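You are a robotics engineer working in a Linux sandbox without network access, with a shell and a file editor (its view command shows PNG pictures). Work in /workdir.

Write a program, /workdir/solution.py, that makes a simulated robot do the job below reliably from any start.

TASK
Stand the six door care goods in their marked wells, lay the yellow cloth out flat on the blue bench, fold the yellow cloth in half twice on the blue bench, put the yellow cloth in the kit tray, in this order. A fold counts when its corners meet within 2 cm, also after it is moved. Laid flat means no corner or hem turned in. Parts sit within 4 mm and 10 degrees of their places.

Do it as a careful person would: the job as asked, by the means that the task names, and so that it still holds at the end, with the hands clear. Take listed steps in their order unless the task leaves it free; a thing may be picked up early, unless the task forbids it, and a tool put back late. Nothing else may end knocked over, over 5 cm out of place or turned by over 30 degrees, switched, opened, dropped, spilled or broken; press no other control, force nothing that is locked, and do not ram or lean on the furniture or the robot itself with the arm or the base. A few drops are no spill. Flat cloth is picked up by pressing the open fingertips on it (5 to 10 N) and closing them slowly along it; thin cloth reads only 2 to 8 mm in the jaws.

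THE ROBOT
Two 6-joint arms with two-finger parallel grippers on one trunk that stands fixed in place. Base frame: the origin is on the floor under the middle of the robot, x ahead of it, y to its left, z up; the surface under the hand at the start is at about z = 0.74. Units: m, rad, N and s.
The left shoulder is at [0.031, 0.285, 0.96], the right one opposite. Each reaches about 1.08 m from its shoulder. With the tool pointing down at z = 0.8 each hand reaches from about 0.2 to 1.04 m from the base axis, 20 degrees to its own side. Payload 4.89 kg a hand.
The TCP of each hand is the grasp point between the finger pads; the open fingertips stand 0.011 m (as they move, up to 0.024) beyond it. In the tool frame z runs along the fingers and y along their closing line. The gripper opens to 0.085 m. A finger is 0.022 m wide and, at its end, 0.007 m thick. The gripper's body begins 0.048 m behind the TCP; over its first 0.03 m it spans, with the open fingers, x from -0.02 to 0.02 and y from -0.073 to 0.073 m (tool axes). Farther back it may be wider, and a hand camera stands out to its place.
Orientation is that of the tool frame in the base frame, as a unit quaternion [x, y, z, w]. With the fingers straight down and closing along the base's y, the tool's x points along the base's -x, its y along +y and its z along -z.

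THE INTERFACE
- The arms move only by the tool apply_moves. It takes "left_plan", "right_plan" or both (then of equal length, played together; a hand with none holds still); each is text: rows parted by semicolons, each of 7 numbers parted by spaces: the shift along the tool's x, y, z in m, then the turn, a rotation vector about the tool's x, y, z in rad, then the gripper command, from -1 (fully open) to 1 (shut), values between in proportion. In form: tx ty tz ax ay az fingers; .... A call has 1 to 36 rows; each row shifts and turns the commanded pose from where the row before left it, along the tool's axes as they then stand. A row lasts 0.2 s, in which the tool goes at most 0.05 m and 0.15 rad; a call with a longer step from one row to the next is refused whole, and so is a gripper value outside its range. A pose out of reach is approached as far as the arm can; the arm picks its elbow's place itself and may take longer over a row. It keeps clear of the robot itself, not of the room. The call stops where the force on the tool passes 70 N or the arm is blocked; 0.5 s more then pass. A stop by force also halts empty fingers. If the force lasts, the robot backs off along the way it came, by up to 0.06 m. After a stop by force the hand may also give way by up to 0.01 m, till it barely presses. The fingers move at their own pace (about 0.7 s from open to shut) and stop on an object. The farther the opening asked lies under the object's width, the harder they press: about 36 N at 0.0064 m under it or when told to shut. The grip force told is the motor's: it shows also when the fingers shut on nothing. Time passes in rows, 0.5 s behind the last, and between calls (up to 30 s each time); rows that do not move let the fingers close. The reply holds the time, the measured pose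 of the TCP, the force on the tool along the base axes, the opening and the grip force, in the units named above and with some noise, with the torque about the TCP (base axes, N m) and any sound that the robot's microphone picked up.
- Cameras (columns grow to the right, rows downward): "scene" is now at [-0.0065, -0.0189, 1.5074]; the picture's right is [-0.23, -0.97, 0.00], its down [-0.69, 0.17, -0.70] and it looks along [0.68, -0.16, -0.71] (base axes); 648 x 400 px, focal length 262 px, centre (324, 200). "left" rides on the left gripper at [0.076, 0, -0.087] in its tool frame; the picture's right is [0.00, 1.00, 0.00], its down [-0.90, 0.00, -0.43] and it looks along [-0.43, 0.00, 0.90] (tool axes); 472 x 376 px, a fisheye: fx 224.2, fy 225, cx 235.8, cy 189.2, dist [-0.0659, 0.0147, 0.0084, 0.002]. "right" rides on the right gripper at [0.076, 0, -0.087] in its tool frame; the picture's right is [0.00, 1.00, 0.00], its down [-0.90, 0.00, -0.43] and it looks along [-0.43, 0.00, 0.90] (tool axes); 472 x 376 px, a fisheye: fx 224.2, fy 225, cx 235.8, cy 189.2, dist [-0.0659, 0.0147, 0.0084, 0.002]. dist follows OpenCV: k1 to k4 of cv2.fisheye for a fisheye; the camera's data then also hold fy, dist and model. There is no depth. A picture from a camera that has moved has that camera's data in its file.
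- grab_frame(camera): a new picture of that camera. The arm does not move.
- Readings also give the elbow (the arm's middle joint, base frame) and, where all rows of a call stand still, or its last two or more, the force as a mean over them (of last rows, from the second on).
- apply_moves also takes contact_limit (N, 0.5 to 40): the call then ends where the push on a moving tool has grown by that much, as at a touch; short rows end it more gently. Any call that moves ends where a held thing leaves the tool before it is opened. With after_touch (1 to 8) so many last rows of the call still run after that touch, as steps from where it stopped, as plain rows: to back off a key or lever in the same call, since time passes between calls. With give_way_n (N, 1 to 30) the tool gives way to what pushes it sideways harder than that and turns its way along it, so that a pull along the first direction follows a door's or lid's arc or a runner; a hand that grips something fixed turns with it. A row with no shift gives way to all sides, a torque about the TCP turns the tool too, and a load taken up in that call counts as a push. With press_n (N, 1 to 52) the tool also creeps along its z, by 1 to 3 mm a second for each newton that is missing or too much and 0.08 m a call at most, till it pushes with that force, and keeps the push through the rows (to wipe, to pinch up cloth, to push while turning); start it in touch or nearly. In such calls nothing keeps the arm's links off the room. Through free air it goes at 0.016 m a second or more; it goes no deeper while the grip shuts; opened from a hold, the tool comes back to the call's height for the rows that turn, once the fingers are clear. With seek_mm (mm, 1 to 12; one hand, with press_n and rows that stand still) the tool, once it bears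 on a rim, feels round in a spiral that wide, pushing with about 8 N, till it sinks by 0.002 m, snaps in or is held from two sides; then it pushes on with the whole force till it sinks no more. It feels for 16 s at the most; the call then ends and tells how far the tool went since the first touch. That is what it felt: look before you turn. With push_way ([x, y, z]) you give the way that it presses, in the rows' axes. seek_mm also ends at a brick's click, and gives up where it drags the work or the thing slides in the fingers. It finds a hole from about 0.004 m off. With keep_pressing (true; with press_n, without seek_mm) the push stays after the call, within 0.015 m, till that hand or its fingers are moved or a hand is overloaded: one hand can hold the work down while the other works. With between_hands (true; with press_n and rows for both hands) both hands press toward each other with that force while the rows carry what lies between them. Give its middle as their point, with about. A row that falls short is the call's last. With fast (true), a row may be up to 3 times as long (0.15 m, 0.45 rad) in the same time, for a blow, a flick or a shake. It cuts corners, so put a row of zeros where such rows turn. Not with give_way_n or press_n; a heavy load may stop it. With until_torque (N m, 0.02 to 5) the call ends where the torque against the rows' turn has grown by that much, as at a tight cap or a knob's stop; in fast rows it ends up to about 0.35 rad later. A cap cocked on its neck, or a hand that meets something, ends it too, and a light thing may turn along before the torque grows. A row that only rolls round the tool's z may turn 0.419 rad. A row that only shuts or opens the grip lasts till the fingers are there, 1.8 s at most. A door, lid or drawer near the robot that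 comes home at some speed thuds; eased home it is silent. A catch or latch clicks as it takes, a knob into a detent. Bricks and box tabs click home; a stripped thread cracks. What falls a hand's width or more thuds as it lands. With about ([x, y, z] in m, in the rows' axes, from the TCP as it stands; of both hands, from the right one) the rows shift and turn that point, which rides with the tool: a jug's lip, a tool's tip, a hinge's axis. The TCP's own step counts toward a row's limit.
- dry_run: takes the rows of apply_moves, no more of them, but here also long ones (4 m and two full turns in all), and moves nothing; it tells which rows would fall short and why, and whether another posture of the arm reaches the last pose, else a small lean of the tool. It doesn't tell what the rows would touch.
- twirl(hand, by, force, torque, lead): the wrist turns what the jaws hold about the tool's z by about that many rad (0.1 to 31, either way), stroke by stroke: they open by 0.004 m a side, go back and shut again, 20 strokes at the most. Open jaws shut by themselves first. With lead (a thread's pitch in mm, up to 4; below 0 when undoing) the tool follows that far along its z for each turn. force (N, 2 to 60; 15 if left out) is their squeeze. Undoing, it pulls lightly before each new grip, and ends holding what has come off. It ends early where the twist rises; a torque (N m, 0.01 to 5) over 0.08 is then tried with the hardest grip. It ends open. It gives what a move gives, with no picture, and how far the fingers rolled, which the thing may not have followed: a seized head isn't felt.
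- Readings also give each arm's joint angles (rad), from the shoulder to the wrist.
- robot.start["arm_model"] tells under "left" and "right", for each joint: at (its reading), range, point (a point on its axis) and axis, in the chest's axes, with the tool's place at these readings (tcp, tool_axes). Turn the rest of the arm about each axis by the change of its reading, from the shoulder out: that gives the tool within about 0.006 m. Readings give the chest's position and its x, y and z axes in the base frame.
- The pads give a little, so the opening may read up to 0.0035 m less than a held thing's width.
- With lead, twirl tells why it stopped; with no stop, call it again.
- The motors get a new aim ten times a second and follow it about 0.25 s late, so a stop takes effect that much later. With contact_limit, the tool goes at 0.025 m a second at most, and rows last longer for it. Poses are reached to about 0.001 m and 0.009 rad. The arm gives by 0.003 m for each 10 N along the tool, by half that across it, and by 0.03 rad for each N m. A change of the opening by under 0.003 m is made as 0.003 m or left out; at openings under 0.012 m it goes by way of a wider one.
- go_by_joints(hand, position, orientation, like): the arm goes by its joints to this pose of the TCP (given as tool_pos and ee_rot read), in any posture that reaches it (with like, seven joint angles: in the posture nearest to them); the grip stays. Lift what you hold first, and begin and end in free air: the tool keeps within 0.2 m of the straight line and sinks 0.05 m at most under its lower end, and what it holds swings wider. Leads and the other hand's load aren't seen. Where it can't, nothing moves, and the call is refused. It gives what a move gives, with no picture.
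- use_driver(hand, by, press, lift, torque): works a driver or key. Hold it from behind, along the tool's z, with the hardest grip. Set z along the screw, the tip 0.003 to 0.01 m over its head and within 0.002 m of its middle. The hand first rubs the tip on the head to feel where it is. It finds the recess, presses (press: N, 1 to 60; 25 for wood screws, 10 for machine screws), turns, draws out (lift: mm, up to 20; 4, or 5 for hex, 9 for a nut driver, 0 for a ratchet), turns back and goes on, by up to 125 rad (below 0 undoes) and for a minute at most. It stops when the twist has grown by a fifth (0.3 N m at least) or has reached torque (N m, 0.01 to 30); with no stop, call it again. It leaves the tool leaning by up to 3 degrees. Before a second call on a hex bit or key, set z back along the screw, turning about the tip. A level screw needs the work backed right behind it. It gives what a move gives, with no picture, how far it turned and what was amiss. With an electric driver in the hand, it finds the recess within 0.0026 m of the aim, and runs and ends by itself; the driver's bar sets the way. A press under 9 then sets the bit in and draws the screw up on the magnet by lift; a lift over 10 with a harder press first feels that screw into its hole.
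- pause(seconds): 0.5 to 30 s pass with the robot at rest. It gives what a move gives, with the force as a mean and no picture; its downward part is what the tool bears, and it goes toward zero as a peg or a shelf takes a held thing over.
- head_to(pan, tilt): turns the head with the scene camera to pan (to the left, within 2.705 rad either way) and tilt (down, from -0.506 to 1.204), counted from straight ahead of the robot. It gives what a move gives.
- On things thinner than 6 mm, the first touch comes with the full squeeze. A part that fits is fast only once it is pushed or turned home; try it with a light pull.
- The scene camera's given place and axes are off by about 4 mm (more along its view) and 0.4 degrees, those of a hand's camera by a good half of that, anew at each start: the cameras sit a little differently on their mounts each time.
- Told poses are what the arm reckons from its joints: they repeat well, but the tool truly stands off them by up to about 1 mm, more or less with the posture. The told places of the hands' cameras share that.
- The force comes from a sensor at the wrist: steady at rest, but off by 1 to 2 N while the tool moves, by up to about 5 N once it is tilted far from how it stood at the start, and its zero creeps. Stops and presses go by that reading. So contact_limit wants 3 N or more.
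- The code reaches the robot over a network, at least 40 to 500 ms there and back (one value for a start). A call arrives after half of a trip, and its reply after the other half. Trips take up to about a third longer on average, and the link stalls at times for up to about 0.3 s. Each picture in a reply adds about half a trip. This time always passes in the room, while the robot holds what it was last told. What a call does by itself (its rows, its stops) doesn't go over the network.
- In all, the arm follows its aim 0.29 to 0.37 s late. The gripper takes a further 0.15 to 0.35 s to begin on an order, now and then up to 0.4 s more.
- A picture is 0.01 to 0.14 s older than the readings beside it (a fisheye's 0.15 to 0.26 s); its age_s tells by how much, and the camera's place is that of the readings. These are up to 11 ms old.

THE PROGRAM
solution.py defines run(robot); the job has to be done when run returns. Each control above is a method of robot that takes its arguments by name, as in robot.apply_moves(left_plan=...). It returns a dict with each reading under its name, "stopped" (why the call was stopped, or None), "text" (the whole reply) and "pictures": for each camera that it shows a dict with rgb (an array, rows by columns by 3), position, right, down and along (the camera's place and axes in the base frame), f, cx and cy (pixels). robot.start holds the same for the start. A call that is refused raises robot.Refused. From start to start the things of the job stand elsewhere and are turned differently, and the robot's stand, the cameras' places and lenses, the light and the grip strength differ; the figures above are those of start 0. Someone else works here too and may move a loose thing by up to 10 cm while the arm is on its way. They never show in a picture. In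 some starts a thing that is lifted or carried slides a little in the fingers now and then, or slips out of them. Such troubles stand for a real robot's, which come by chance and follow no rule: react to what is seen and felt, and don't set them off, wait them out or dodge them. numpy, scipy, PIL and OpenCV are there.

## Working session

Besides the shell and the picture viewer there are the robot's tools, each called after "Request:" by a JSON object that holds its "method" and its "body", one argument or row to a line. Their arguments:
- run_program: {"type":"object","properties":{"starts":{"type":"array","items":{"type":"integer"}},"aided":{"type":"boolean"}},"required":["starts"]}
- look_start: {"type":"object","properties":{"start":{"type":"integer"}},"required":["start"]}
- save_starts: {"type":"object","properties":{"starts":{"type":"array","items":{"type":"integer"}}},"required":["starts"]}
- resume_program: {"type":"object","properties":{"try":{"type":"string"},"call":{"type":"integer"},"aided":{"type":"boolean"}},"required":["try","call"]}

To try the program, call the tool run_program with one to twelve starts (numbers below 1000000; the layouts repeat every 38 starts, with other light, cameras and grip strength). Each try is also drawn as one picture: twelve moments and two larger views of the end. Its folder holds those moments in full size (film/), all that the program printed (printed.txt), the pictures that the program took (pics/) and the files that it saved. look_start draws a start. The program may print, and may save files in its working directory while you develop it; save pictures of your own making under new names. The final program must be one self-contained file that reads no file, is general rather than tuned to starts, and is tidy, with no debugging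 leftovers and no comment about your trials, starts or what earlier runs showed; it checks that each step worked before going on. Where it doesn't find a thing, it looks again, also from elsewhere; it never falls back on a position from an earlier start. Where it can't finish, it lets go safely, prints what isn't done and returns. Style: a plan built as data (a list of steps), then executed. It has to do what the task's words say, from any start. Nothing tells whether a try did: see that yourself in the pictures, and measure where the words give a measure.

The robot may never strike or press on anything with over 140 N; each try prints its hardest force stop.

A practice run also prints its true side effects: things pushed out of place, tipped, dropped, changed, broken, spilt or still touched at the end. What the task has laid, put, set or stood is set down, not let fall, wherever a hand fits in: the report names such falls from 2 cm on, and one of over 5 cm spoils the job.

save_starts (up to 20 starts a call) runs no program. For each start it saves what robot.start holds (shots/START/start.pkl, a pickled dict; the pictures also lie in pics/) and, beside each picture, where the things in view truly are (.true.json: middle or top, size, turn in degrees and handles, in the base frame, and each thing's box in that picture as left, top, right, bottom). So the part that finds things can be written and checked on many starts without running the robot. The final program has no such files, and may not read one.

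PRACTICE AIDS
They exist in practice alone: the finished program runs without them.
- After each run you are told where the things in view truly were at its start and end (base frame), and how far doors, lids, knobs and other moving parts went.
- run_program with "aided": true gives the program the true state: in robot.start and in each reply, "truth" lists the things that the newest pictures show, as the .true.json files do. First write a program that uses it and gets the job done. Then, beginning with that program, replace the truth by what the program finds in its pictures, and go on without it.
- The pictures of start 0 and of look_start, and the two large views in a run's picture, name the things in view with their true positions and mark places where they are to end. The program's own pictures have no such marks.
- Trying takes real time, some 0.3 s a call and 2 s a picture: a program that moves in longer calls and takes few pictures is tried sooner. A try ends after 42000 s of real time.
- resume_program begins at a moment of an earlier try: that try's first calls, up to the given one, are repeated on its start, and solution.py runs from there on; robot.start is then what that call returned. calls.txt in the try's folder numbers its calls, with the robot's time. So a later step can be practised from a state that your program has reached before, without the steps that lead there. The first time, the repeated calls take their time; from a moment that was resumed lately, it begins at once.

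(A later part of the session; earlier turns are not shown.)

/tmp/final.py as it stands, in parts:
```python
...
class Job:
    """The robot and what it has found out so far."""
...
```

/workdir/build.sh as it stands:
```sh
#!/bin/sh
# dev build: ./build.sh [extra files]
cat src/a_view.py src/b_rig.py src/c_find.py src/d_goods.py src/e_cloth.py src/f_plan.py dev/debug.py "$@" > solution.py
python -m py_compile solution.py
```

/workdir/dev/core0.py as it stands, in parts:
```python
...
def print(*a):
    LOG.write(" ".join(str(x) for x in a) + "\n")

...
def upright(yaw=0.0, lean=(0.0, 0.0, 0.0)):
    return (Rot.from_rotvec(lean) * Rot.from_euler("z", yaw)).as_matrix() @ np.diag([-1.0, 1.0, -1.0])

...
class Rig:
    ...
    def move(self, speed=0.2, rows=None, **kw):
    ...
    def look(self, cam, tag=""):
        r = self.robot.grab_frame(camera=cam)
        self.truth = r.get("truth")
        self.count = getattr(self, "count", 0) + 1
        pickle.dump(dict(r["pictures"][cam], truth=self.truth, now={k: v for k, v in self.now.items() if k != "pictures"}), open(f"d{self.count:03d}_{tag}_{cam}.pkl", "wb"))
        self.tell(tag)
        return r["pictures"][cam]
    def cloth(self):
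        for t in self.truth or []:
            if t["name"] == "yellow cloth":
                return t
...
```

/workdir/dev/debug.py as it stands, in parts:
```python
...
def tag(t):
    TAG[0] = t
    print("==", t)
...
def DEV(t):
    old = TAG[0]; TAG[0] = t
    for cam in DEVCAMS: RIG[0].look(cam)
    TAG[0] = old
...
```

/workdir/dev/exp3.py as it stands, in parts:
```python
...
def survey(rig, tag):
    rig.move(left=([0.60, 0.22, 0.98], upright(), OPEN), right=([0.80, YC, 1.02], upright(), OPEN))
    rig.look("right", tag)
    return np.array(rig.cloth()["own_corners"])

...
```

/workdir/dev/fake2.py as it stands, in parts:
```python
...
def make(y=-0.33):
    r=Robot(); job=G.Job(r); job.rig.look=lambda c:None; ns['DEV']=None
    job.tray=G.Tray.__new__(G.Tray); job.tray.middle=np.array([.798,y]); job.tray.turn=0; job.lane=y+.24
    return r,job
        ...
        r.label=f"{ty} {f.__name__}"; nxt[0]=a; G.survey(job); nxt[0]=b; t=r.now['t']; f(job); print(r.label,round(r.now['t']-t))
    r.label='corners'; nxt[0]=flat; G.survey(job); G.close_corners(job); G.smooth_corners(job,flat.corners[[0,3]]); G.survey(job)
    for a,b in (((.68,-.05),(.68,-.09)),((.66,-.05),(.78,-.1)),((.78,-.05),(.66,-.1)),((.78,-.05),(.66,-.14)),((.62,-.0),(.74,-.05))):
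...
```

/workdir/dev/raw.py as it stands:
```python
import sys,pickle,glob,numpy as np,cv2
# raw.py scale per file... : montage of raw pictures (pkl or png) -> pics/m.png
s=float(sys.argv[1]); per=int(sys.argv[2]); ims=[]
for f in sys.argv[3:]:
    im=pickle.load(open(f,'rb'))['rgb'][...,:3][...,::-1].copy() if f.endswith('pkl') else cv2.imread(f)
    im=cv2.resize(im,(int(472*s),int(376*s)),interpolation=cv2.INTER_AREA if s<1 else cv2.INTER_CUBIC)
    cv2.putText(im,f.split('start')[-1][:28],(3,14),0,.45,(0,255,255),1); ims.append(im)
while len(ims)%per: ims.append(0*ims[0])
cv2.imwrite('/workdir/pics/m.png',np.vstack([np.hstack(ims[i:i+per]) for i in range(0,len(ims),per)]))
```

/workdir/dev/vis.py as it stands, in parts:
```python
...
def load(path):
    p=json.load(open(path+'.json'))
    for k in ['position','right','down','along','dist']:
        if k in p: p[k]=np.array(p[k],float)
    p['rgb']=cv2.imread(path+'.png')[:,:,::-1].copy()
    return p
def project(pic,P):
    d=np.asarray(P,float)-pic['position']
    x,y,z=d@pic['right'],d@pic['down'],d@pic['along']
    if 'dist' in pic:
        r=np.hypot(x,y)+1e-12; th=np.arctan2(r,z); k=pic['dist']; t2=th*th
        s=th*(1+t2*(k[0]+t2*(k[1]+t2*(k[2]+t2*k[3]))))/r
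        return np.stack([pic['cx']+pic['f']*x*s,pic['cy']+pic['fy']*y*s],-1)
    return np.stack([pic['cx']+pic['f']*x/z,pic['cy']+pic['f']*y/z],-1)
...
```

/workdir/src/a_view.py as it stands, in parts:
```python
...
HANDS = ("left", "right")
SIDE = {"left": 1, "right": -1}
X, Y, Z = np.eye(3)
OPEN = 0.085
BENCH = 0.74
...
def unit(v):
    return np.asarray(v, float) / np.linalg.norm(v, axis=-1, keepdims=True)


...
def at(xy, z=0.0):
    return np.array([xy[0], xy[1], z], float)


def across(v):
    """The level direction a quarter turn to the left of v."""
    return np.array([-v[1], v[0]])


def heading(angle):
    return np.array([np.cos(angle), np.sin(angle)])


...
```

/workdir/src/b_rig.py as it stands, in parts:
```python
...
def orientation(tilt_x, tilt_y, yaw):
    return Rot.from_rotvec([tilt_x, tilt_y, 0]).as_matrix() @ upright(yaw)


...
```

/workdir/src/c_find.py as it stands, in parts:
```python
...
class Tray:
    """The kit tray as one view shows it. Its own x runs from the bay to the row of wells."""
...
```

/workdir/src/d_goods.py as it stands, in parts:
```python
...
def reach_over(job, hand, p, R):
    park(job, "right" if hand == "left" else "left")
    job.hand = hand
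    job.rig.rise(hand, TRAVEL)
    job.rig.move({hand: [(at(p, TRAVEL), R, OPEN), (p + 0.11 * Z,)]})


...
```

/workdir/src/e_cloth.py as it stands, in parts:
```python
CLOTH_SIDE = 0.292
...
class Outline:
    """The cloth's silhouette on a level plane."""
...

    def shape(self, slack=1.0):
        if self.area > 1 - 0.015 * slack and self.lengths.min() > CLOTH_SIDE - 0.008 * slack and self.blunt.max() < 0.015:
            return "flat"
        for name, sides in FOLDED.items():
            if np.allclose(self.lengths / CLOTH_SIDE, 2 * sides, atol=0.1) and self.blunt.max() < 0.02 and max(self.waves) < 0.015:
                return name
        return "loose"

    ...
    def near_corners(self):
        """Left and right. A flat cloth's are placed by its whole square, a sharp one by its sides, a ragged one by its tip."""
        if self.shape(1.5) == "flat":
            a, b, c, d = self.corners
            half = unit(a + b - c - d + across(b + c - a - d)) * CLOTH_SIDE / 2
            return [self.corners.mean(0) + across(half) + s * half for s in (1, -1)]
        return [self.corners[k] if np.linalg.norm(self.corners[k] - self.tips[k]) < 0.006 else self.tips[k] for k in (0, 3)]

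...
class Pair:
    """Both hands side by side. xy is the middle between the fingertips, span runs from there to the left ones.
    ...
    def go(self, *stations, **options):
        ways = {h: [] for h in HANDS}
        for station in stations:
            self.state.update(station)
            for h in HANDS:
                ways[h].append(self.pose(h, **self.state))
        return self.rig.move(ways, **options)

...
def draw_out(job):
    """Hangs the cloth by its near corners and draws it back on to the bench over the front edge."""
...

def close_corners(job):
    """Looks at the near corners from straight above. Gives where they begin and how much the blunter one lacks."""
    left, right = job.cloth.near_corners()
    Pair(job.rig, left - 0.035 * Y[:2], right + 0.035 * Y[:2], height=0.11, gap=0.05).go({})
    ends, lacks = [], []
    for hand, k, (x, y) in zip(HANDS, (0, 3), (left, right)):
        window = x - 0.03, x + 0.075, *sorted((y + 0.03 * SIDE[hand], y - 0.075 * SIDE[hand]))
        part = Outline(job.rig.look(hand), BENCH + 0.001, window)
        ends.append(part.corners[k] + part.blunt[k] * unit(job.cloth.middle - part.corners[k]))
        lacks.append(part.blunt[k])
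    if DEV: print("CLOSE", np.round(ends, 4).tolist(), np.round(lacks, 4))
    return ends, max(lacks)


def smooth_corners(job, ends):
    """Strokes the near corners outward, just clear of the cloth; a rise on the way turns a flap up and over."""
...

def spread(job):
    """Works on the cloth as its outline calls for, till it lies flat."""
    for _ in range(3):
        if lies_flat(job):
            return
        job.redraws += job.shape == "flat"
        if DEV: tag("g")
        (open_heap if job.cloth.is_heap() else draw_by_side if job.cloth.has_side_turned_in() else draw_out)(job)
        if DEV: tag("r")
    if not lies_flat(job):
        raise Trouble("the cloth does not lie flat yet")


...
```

```bash
cd /workdir; grep -v "^  t=\|^THING" runs/038_start108/log.txt | cut -c1-260 | uniq; export OMP_NUM_THREADS=1; python dev/raw.py 0.8 4 $(ls runs/038_start108/d0*.pkl | head -16)
```

```text
CLOTH look [[0.617, 0.086, 0.741], [0.884, 0.048, 0.74], [0.911, -0.207, 0.741], [0.614, -0.21, 0.741]] 0.755 0.97
OUTLINE area 1.002 len [0.2914 0.2828 0.2957 0.2995] blunt [0.0063 0.0139 0.0032 0.0023] waves [0.0032 0.0068 0.0012 0.001 ] corners [[0.619, 0.089], [0.91, 0.07], [0.91, -0.212], [0.614, -0.211]]
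CLOTH gdrag [[0.573, 0.074, 0.734], [0.839, 0.044, 0.74], [0.872, -0.213, 0.741], [0.578, -0.222, 0.733]] 0.755 0.97
BITE 0.008859412086189223 0.5868594120861892
CLOTH gbit [[0.574, 0.072, 0.757], [0.839, 0.044, 0.74], [0.872, -0.213, 0.741], [0.579, -0.222, 0.754]] 0.757 0.97
== top
CLOTH top [[0.901, 0.059, 0.741], [0.633, 0.035, 0.762], [0.599, -0.228, 0.741], [0.894, -0.237, 0.746]] 0.762 1.0
OUTLINE area 1.015 len [0.2963 0.2966 0.2946 0.2924] blunt [0.0215 0.003  0.0006 0.0028] waves [0.0086 0.0019 0.0011 0.0109] corners [[0.607, 0.062], [0.903, 0.057], [0.894, -0.239], [0.6, -0.23]]
SHAPE loose
CLOTH top [[0.901, 0.059, 0.741], [0.633, 0.035, 0.762], [0.599, -0.228, 0.741], [0.894, -0.237, 0.746]] 0.762 1.0
CLOSE [[0.6237, 0.0429], [0.6018, -0.2295]] [0.001 0.003]
== stroke1
CLOTH stroke1 [[0.856, 0.112, 0.741], [0.587, 0.096, 0.752], [0.575, -0.157, 0.694], [0.833, -0.183, 0.746]] 0.755 0.91
OUTLINE area 0.895 len [0.2718 0.2968 0.2439 0.2944] blunt [0.0198 0.0028 0.0016 0.0008] waves [0.0073 0.001  0.0013 0.0079] corners [[0.588, 0.132], [0.859, 0.111], [0.834, -0.185], [0.591, -0.163]]
SHAPE loose
CLOTH stroke1 [[0.856, 0.112, 0.741], [0.587, 0.096, 0.752], [0.575, -0.157, 0.694], [0.833, -0.183, 0.746]] 0.755 0.91
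CLOSE [[0.58, 0.1119], [0.5825, -0.1612]] [0.0003 0.0003]
CLOTH gdrag [[0.831, 0.077, 0.741], [0.572, 0.044, 0.73], [0.583, -0.203, 0.677], [0.817, -0.219, 0.746]] 0.755 0.83
BITE 0.008859412086189223 0.5868594120861892
CLOTH gbit [[0.832, 0.076, 0.741], [0.576, 0.054, 0.736], [0.585, -0.195, 0.672], [0.812, -0.219, 0.746]] 0.755 0.82
Traceback (most recent call last):
  File "solution.py", line 1482, in run
    draw_out(job); state("draw2")
    ~~~~~~~~^^^^^
  File "solution.py", line 1147, in draw_out
    pair = take_near_edge(job, 0.014)
  File "solution.py", line 1136, in take_near_edge
    check_grip(job.rig, layers)
    ~~~~~~~~~~^^^^^^^^^^^^^^^^^
  File "solution.py", line 944, in check_grip
    raise Trouble("a hand has missed the cloth or a layer of it")
<run_path>.Trouble: a hand has missed the cloth or a layer of it
```

View /workdir/pics/m.png

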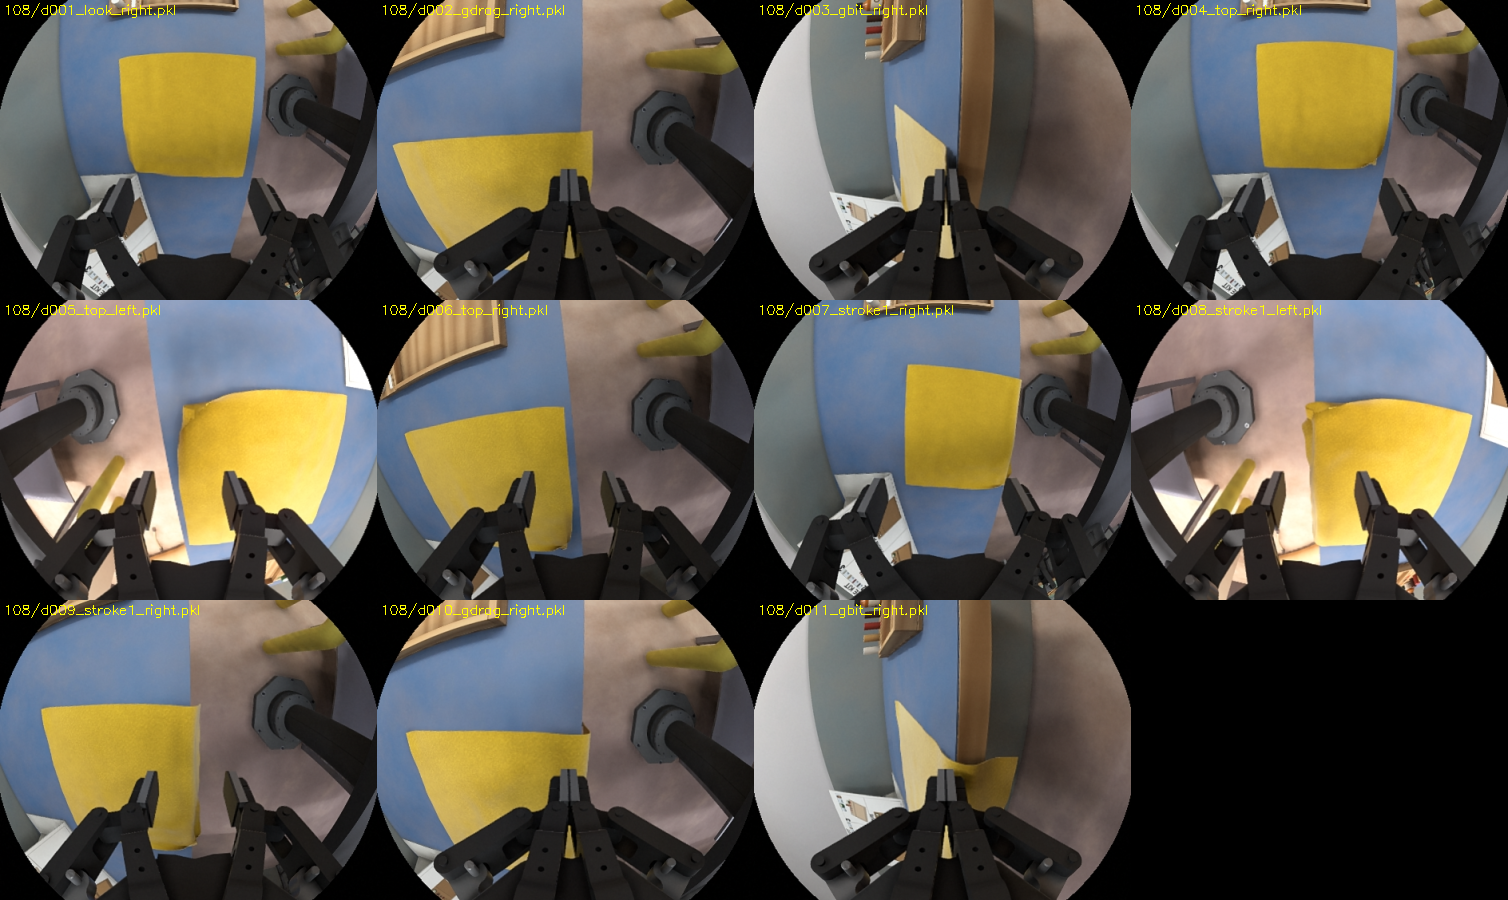

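```bash
cd /workdir; grep -A10 -m1 "^CLOSE" runs/038_start108/log.txt | cut -c1-220; cat dev/vis.py | head -40; export OMP_NUM_THREADS=1; python - <<'EOF'
import pickle,cv2,numpy as np
ims=[]
for f,box in (('038_start108/d005_top_left',(180,90,330,220)),('038_start108/d004_top_right',(250,160,350,247)),('038_start108/d008_stroke1_left',(180,90,330,220))):
    im=pickle.load(open(f'/workdir/runs/{f}.pkl','rb'))['rgb'][...,:3][...,::-1]
    ims.append(cv2.resize(im[box[1]:box[3],box[0]:box[2]],(450,390),interpolation=cv2.INTER_CUBIC))
cv2.imwrite('/workdir/pics/m.png',np.hstack(ims))
EOF
```

```text
CLOSE [[0.6237, 0.0429], [0.6018, -0.2295]] [0.001 0.003]
  t=1271.9 l [0.6439 0.0225 0.7937] e0.3 w=0.0000 g=22.2 F=[0.0, 0.7, 0.1] r [ 0.624  -0.2102  0.7941] e1.3 w=0.0000 g=23.0 F=[-0.8, -0.3, 0.1]   (2s)
  t=1273.4 l [0.6438 0.0227 0.7696] e0.7 w=0.0000 g=22.4 F=[-0.3, 0.8, 0.0] r [ 0.6229 -0.2098  0.7691] e0.3 w=0.0000 g=23.4 F=[0.2, -0.7, -0.7]   (2s)
  t=1276.7 l [0.6183 0.0478 0.7659] e0.5 w=0.0000 g=21.3 F=[0.1, 0.4, -0.1] r [ 0.5962 -0.2349  0.7661] e0.7 w=0.0000 g=22.6 F=[-0.4, -0.1, -0.3]   (8s)
  t=1278.0 l [0.619  0.0482 0.8432] e0.9 w=0.0000 g=22.2 F=[-0.4, 0.4, -0.5] r [ 0.5959 -0.2344  0.8439] e0.7 w=0.0000 g=23.1 F=[-0.5, -0.5, -0.7]   (4s)
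== stroke1
  t=1280.3 l [0.6003 0.1799 0.9607] e0.8 w=0.0504 g=0.1 F=[-0.1, 0.3, -0.6] r [ 0.7593 -0.0893  1.0299] e1.0 w=0.0853 g=0.1 F=[-0.2, -0.5, -0.4]   (6s)
CLOTH stroke1 [[0.856, 0.112, 0.741], [0.587, 0.096, 0.752], [0.575, -0.157, 0.694], [0.833, -0.183, 0.746]] 0.755 0.91
OUTLINE area 0.895 len [0.2718 0.2968 0.2439 0.2944] blunt [0.0198 0.0028 0.0016 0.0008] waves [0.0073 0.001  0.0013 0.0079] corners [[0.588, 0.132], [0.859, 0.111], [0.834, -0.185], [0.591, -0.163]]
SHAPE loose
  t=1284.0 l [0.5952 0.0773 0.8698] e1.1 w=0.0504 g=0.0 F=[-0.3, 0.7, -0.3] r [ 0.5919 -0.128   0.8698] e0.7 w=0.0496 g=0.0 F=[-0.3, -0.5, -0.6]   (2s)
import numpy as np, cv2, json
def load(path):
    p=json.load(open(path+'.json'))
    for k in ['position','right','down','along','dist']:
        if k in p: p[k]=np.array(p[k],float)
    p['rgb']=cv2.imread(path+'.png')[:,:,::-1].copy()
    return p
def project(pic,P):
    d=np.asarray(P,float)-pic['position']
    x,y,z=d@pic['right'],d@pic['down'],d@pic['along']
    if 'dist' in pic:
        r=np.hypot(x,y)+1e-12; th=np.arctan2(r,z); k=pic['dist']; t2=th*th
        s=th*(1+t2*(k[0]+t2*(k[1]+t2*(k[2]+t2*k[3]))))/r
        return np.stack([pic['cx']+pic['f']*x*s,pic['cy']+pic['fy']*y*s],-1)
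    return np.stack([pic['cx']+pic['f']*x/z,pic['cy']+pic['f']*y/z],-1)
def ortho(pic,x0,x1,y0,y1,z,res):
    xs=np.arange(x1,x0,-res); ys=np.arange(y1,y0,-res)
    X,Y=np.meshgrid(xs,ys,indexing='ij')
    uv=project(pic,np.stack([X,Y,np.full_like(X,z)],-1)).astype(np.float32)
    return cv2.remap(pic['rgb'],uv[...,0],uv[...,1],cv2.INTER_CUBIC)
def save(name,im): cv2.imwrite(name,np.ascontiguousarray(im[:,:,::-1]) if im.ndim==3 else im)
```

View /workdir/pics/m.png

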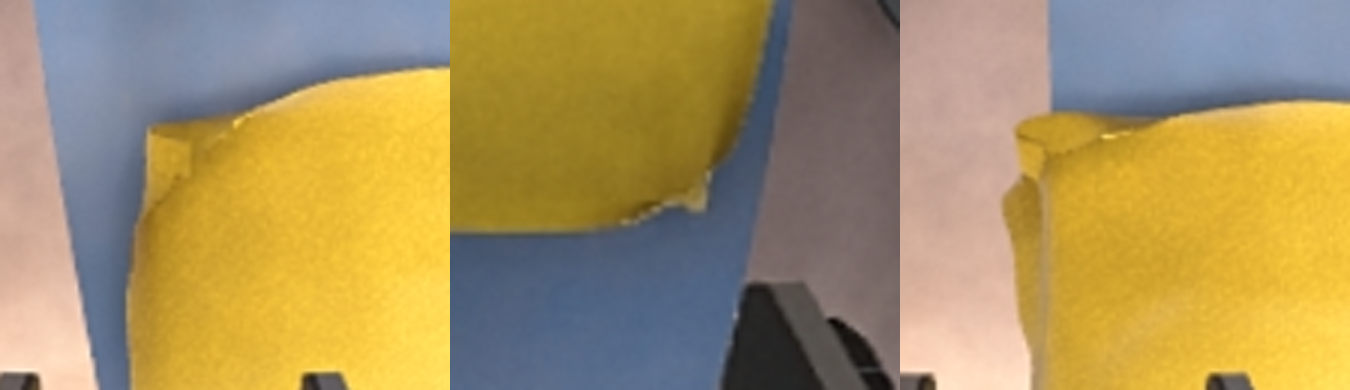

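```bash
cd /workdir; cat > dev/exp27.py <<'EOF'


def true_corner(k):
    return np.array([t for t in TRUTH[0] if t["name"] == "yellow cloth"][0]["own_corners"][k])


def peek(job, p, name):
    rig = job.rig; tag(name)
    rig.move({"right": [(np.array([0.70, -0.40, 0.98]), upright(np.pi / 2), OPEN)]})
    for yaw, tilt in ((-np.pi / 2, 0.0), (0.0, 0.8), (-0.8, 0.8), (-np.pi / 2, 0.7), (0.7, 0.7), (-2.6, 0.2)):
        R = orientation(*-tilt * across(heading(yaw)), yaw)
        rig.move({"left": [(p + 0.08 * Z - 0.03 * R[:, 2], R, OPEN), (p - 0.028 * R[:, 2] + 0.012 * Z,)]})
        rig.look("left")
        rig.move({"left": [(p + 0.08 * Z - 0.03 * R[:, 2],)]})
    rig.move({"left": [(p + 0.18 * Z, upright(-np.pi / 2), 0.05)]})


def run(robot):
    job = Job(robot); rig = job.rig
    job.tray = Tray.__new__(Tray); job.tray.middle, job.tray.turn = np.array([0.795, -0.43]), 0.0
    try:
        survey(job); draw_out(job); survey(job)
        peek(job, true_corner(1), "peek")
    except Exception:
        print(traceback.format_exc())
EOF
./build.sh dev/exp27.py; export OMP_NUM_THREADS=1; python - <<'EOF'
import sys; sys.argv=['x']
exec(open('/workdir/dev/fake2.py').read())
r,job=make(); job.rig.move({"left": [(np.array([0.60, G.LANE + 0.27, 0.96]), G.upright(-np.pi / 2), 0.05)]})
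job.rig.look=lambda c: print(job.rig.aim['left'][0], job.rig.aim['left'][1][:,2], job.rig.aim['left'][0]+job.rig.aim['left'][1]@[0.076,0,-0.087])
G.peek(job,np.array([.633,.035,.762]),'p')
EOF
```

```text
[0.633 0.035 0.802] [-0. -0. -1.] [0.633 0.111 0.889]
[0.613 0.035 0.794] [ 0.717  0.    -0.697] [0.498 0.035 0.8  ]
[0.619 0.049 0.794] [ 0.5   -0.515 -0.697] [0.539 0.132 0.8  ]
[0.633 0.053 0.795] [-0.    -0.644 -0.765] [0.633 0.167 0.813]
[0.619 0.023 0.795] [ 0.493  0.415 -0.765] [ 0.532 -0.05   0.813]
[0.638 0.038 0.801] [-0.17  -0.102 -0.98 ] [0.716 0.085 0.872]
```

Request:
{"method": "resume_program", "body": {
  "try": "035_start108",
  "call": 658,
  "aided": true
}}

```text
start 108: the program ran to its end; ended at 1313 s after 53 calls; force stops 0; side effects: none; picture: runs/039_start108/film.png
truly, at the start (base frame, m): white wax stick middle [0.787, 0.106, 0.767], turned 51.0 degrees; beige wax stick middle [0.714, 0.165, 0.767], turned 109.0 degrees; red wax stick middle [0.808, 0.214, 0.767], turned 30.0 degrees; brown wax stick middle [0.767, 0.375, 0.767], turned -141.0 degrees; door oil bottle middle [0.706, 0.374, 0.78], turned 59.0 degrees; green wax tin middle [0.691, 0.311, 0.757], turned 65.0 degrees; yellow cloth middle [0.828, -0.05, 0.757], its own corners [[0.759, -0.002, 0.741], [0.727, -0.063, 0.75], [0.914, -0.089, 0.741], [0.836, 0.017, 0.752]], 30% lying open; blue bench top [0.84, -0.08, 0.74], turned -90.0 degrees; kit tray top [0.762, -0.33, 0.746], turned -90.0 degrees; kit tray middle [0.795, -0.33, 0.755], turned -90.0 degrees; care kit leaflet middle [0.966, 0.294, 0.873], turned -85.0 degrees
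truly, at the end (base frame, m): white wax stick middle [0.9, -0.333, 0.773], turned 52.0 degrees; beige wax stick middle [0.9, -0.364, 0.773], turned 119.0 degrees; red wax stick middle [0.9, -0.395, 0.773], turned 33.0 degrees; brown wax stick middle [0.9, -0.426, 0.773], turned -137.0 degrees; door oil bottle middle [0.9, -0.463, 0.786], turned 61.0 degrees; green wax tin middle [0.901, -0.509, 0.763], turned 47.0 degrees; yellow cloth middle [0.75, -0.088, 0.741], its own corners [[0.902, 0.056, 0.741], [0.635, 0.034, 0.762], [0.599, -0.228, 0.741], [0.893, -0.24, 0.745]], 98% lying open; blue bench top [0.84, -0.08, 0.74], turned -90.0 degrees; kit tray top [0.762, -0.428, 0.746], turned -90.0 degrees; kit tray middle [0.795, -0.428, 0.755], turned -90.0 degrees; care kit leaflet middle [0.966, 0.294, 0.873], turned -85.0 degrees
```

```bash
cd /workdir; grep -v "^  t=\|^THING" runs/039_start108/log.txt | cut -c1-200 | uniq; export OMP_NUM_THREADS=1; cat > dev/zoom.py <<'EOF'
# zoom.py corner half per files : crops round the true corner -> pics/m.png
import sys,pickle,cv2,numpy as np
sys.path.insert(0,'/workdir/dev'); from vis import project
k,h,per=map(int,sys.argv[1:4]); ims=[]
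for f in sys.argv[4:]:
    p=pickle.load(open(f,'rb')); c=[t for t in p['truth'] if t['name']=='yellow cloth']
    if not c: continue
    for q in ('position','right','down','along','dist'): p[q]=np.array(p[q])
    u,v=project(p,np.array(c[0]['own_corners'][k])); S=420
    M=np.array([[S/2/h,0,S/2-u*S/2/h],[0,S/2/h,S/2-v*S/2/h]])
    im=cv2.warpAffine(p['rgb'][...,:3][...,::-1].copy(),M,(S,S),flags=cv2.INTER_CUBIC); cv2.circle(im,(S//2,S//2),3,(0,0,255),1)
    cv2.putText(im,f.split('/')[-1][:22],(3,14),0,.5,(255,255,255),1); ims.append(im)
while len(ims)%per: ims.append(0*ims[0])
cv2.imwrite('/workdir/pics/m.png',np.vstack([np.hstack(ims[i:i+per]) for i in range(0,len(ims),per)]))
EOF
python dev/zoom.py 1 75 3 runs/039_start108/d0*peek*.pkl
```

```text
CLOTH look [[0.617, 0.086, 0.741], [0.884, 0.048, 0.74], [0.911, -0.207, 0.741], [0.614, -0.21, 0.741]] 0.755 0.97
OUTLINE area 1.003 len [0.2917 0.2827 0.2957 0.3   ] blunt [0.0067 0.0136 0.0032 0.0022] waves [0.0031 0.007  0.0013 0.001 ] corners [[0.619, 0.089], [0.91, 0.07], [0.91, -0.212], [0.614, -0.211]]
CLOTH gdrag [[0.572, 0.074, 0.734], [0.839, 0.043, 0.74], [0.871, -0.213, 0.741], [0.577, -0.222, 0.733]] 0.755 0.97
BITE 0.008859412086189223 0.5868594120861892
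CLOTH gbit [[0.574, 0.072, 0.758], [0.839, 0.043, 0.74], [0.871, -0.213, 0.741], [0.578, -0.221, 0.754]] 0.758 0.97
CLOTH look [[0.902, 0.056, 0.741], [0.635, 0.034, 0.762], [0.599, -0.228, 0.741], [0.893, -0.24, 0.745]] 0.762 0.98
OUTLINE area 1.016 len [0.2968 0.2967 0.2942 0.2935] blunt [0.0225 0.0026 0.0007 0.0031] waves [0.0098 0.0013 0.0007 0.0117] corners [[0.608, 0.063], [0.905, 0.054], [0.894, -0.243], [0.6, -0.23]]
== peek
CLOTH peek [[0.902, 0.056, 0.741], [0.635, 0.034, 0.762], [0.599, -0.228, 0.741], [0.893, -0.24, 0.745]] 0.762 0.98
```

View /workdir/pics/m.png

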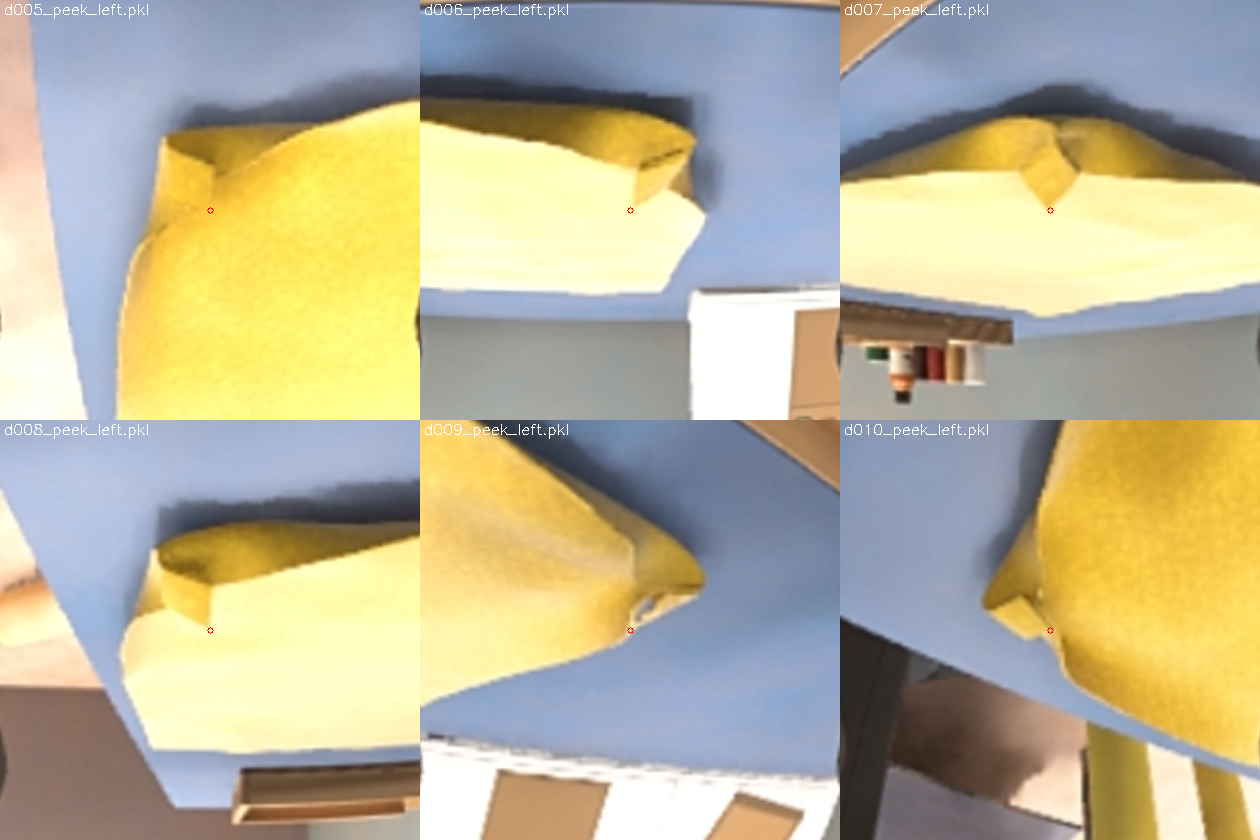

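```bash
cd /workdir; ls runs | tail -4; export OMP_NUM_THREADS=1; python dev/zoom.py 1 45 2 runs/039_start108/d006*.pkl runs/039_start108/d007*.pkl runs/039_start108/d008*.pkl runs/039_start108/d009*.pkl; python - <<'EOF'
import cv2,numpy as np
im=cv2.imread('/workdir/pics/m.png'); g=(255*(im/255.)**1.8).astype(np.uint8)
cv2.imwrite('/workdir/pics/m.png',cv2.resize(g,None,fx=1.3,fy=1.3,interpolation=cv2.INTER_CUBIC)[::-1,::-1])
EOF
```

```text
036_start51
037_start108
038_start108
039_start108
```

View /workdir/pics/m.png

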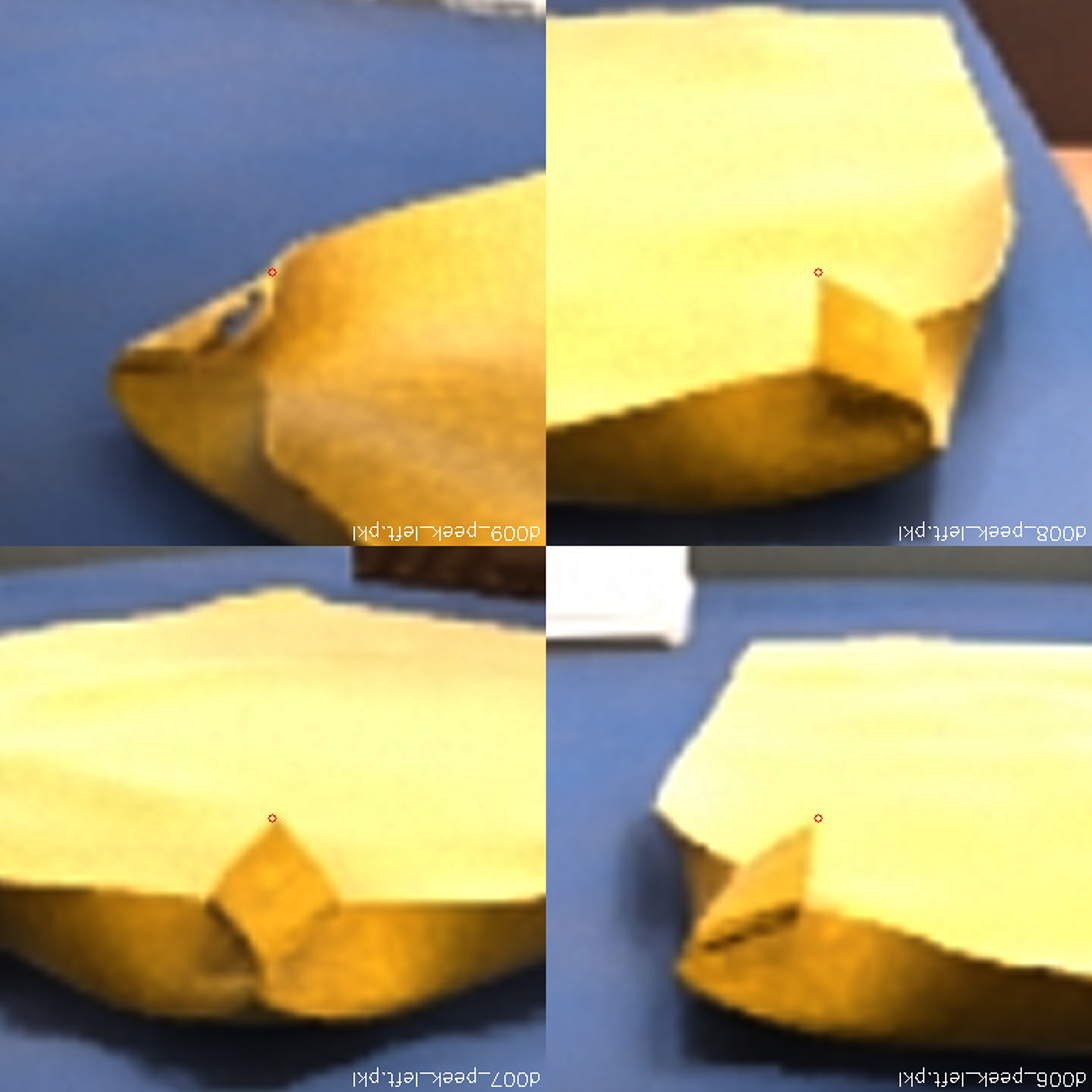

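```bash
cd /workdir; python - <<'EOF'
p='src/e_cloth.py'
s=open(p).read()
old=s[s.index('def close_corners(job):'):s.index('def spread(job):')]
new='''def near_corner_lacks(job):
    """How much each near corner lacks, by the worse of the whole view and a close one from straight above."""
    left, right = job.cloth.near_corners()
    Pair(job.rig, left - 0.035 * Y[:2], right + 0.035 * Y[:2], height=0.11, gap=0.05).go({})
    lacks = {}
    for hand, k, (x, y) in zip(HANDS, (0, 3), (left, right)):
        window = x - 0.03, x + 0.075, *sorted((y + 0.03 * SIDE[hand], y - 0.075 * SIDE[hand]))
        lacks[hand] = max(Outline(job.rig.look(hand), BENCH + 0.001, window).blunt[k], job.cloth.blunt[k] - 0.003)
    if DEV: print("CLOSE", {h: round(v, 4) for h, v in lacks.items()})
    return lacks


def smooth_corner(job, hand, lack):
    """Strokes this hand's near corner outward, just clear of the cloth, while the other hand holds the cloth down."""
    rig, other, corner = job.rig, OTHER[hand], job.cloth.corners[0 if hand == "left" else 3]
    inward, start = unit(job.cloth.middle - corner), 0.025 + 1.8 * lack
    spots = {hand: corner + start * inward, other: corner + 0.23 * inward}
    pair = Pair(rig, spots["left"], spots["right"], splay=(0.1, 0.1))
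    pair.go({}, dict(height=0.03))
    pair.go(dict(height=0.005), speed=0.05)
    rig.move({other: [(rig.aim[other][0] - 0.004 * Z,), ()]}, rows=2, press_n=5, keep_pressing=True)
    p = rig.aim[hand][0]
    rig.move({hand: [(p + at((distance - start) * inward, rise),)
                     for distance, rise in ((start - 0.015, 0), (lack + 0.01, 0.003), (lack, 0), (-0.012, -0.002))]}, speed=0.02)
    for h in (hand, other):
        rig.rise(h, BENCH + 0.12)


def lies_flat(job):
    """Looks at the cloth, then closely at its near corners, and smooths them where they curl. A corner that
    three more draws have not opened is left as it is."""
    for again in (True, True, False):
        if not survey(job).is_square(1 if job.attempt < 2 else 1.5):
            return False
        if DEV: tag("close")
        hand, lack = max(near_corner_lacks(job).items(), key=lambda item: item[1])
        if lack < 0.007 or not again:
            break
        smooth_corner(job, hand, lack)
        if DEV: tag("smoothed")
    sharp = lack < (0.007 if job.redraws else 0.0045) and job.cloth.blunt[1:3].max() < 0.007
    if not sharp:
        print("a corner of the cloth is not flat")
    return job.shape == "flat" and (sharp or job.redraws > 2)


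'''
s=s.replace(old,new)
s=s.replace('''    def shape(self, slack=1.0):
        if self.area > 1 - 0.015 * slack and self.lengths.min() > CLOTH_SIDE - 0.008 * slack and self.blunt.max() < 0.015:
            return "flat"
''','''    def is_square(self, slack):
        """Whether the cloth lies open but for its corners."""
        return self.area > 1 - 0.015 * slack and self.lengths.min() > CLOTH_SIDE - 0.008 * slack and self.blunt.max() < 0.035

    def shape(self, slack=1.0):
        if self.is_square(slack) and self.blunt.max() < 0.015:
            return "flat"
''')
open(p,'w').write(s)
p='src/a_view.py'
s=open(p).read()
s=s.replace('SIDE = {"left": 1, "right": -1}\n','SIDE = {"left": 1, "right": -1}\nOTHER = {"left": "right", "right": "left"}\n')
open(p,'w').write(s)
p='src/d_goods.py'
s=open(p).read()
s=s.replace('"right" if hand == "left" else "left"','OTHER[hand]')
open(p,'w').write(s)
p='dev/fake2.py'
s=open(p).read()
s=s.replace("G.close_corners(job); G.smooth_corners(job,flat.corners[[0,3]]); G.survey(job)","G.near_corner_lacks(job); G.smooth_corner(job,'left',.02); G.survey(job); G.near_corner_lacks(job); G.smooth_corner(job,'right',.02); G.survey(job)")
open(p,'w').write(s)
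EOF
cat > dev/exp28.py <<'EOF'


def run(robot):
    job = Job(robot); rig = job.rig
    job.tray = Tray.__new__(Tray); job.tray.middle, job.tray.turn = np.array([0.795, -0.43]), 0.0
    try:
        survey(job); draw_out(job)
        print("FLAT", lies_flat(job))
        survey(job); tag("draw2"); draw_out(job); survey(job)
    except Exception:
        print(traceback.format_exc())
EOF
./build.sh dev/exp28.py; export OMP_NUM_THREADS=1; python dev/fake2.py cloth 2>&1 | grep -i "corner\|Error\|Trace"
```

```text
(no output)
```

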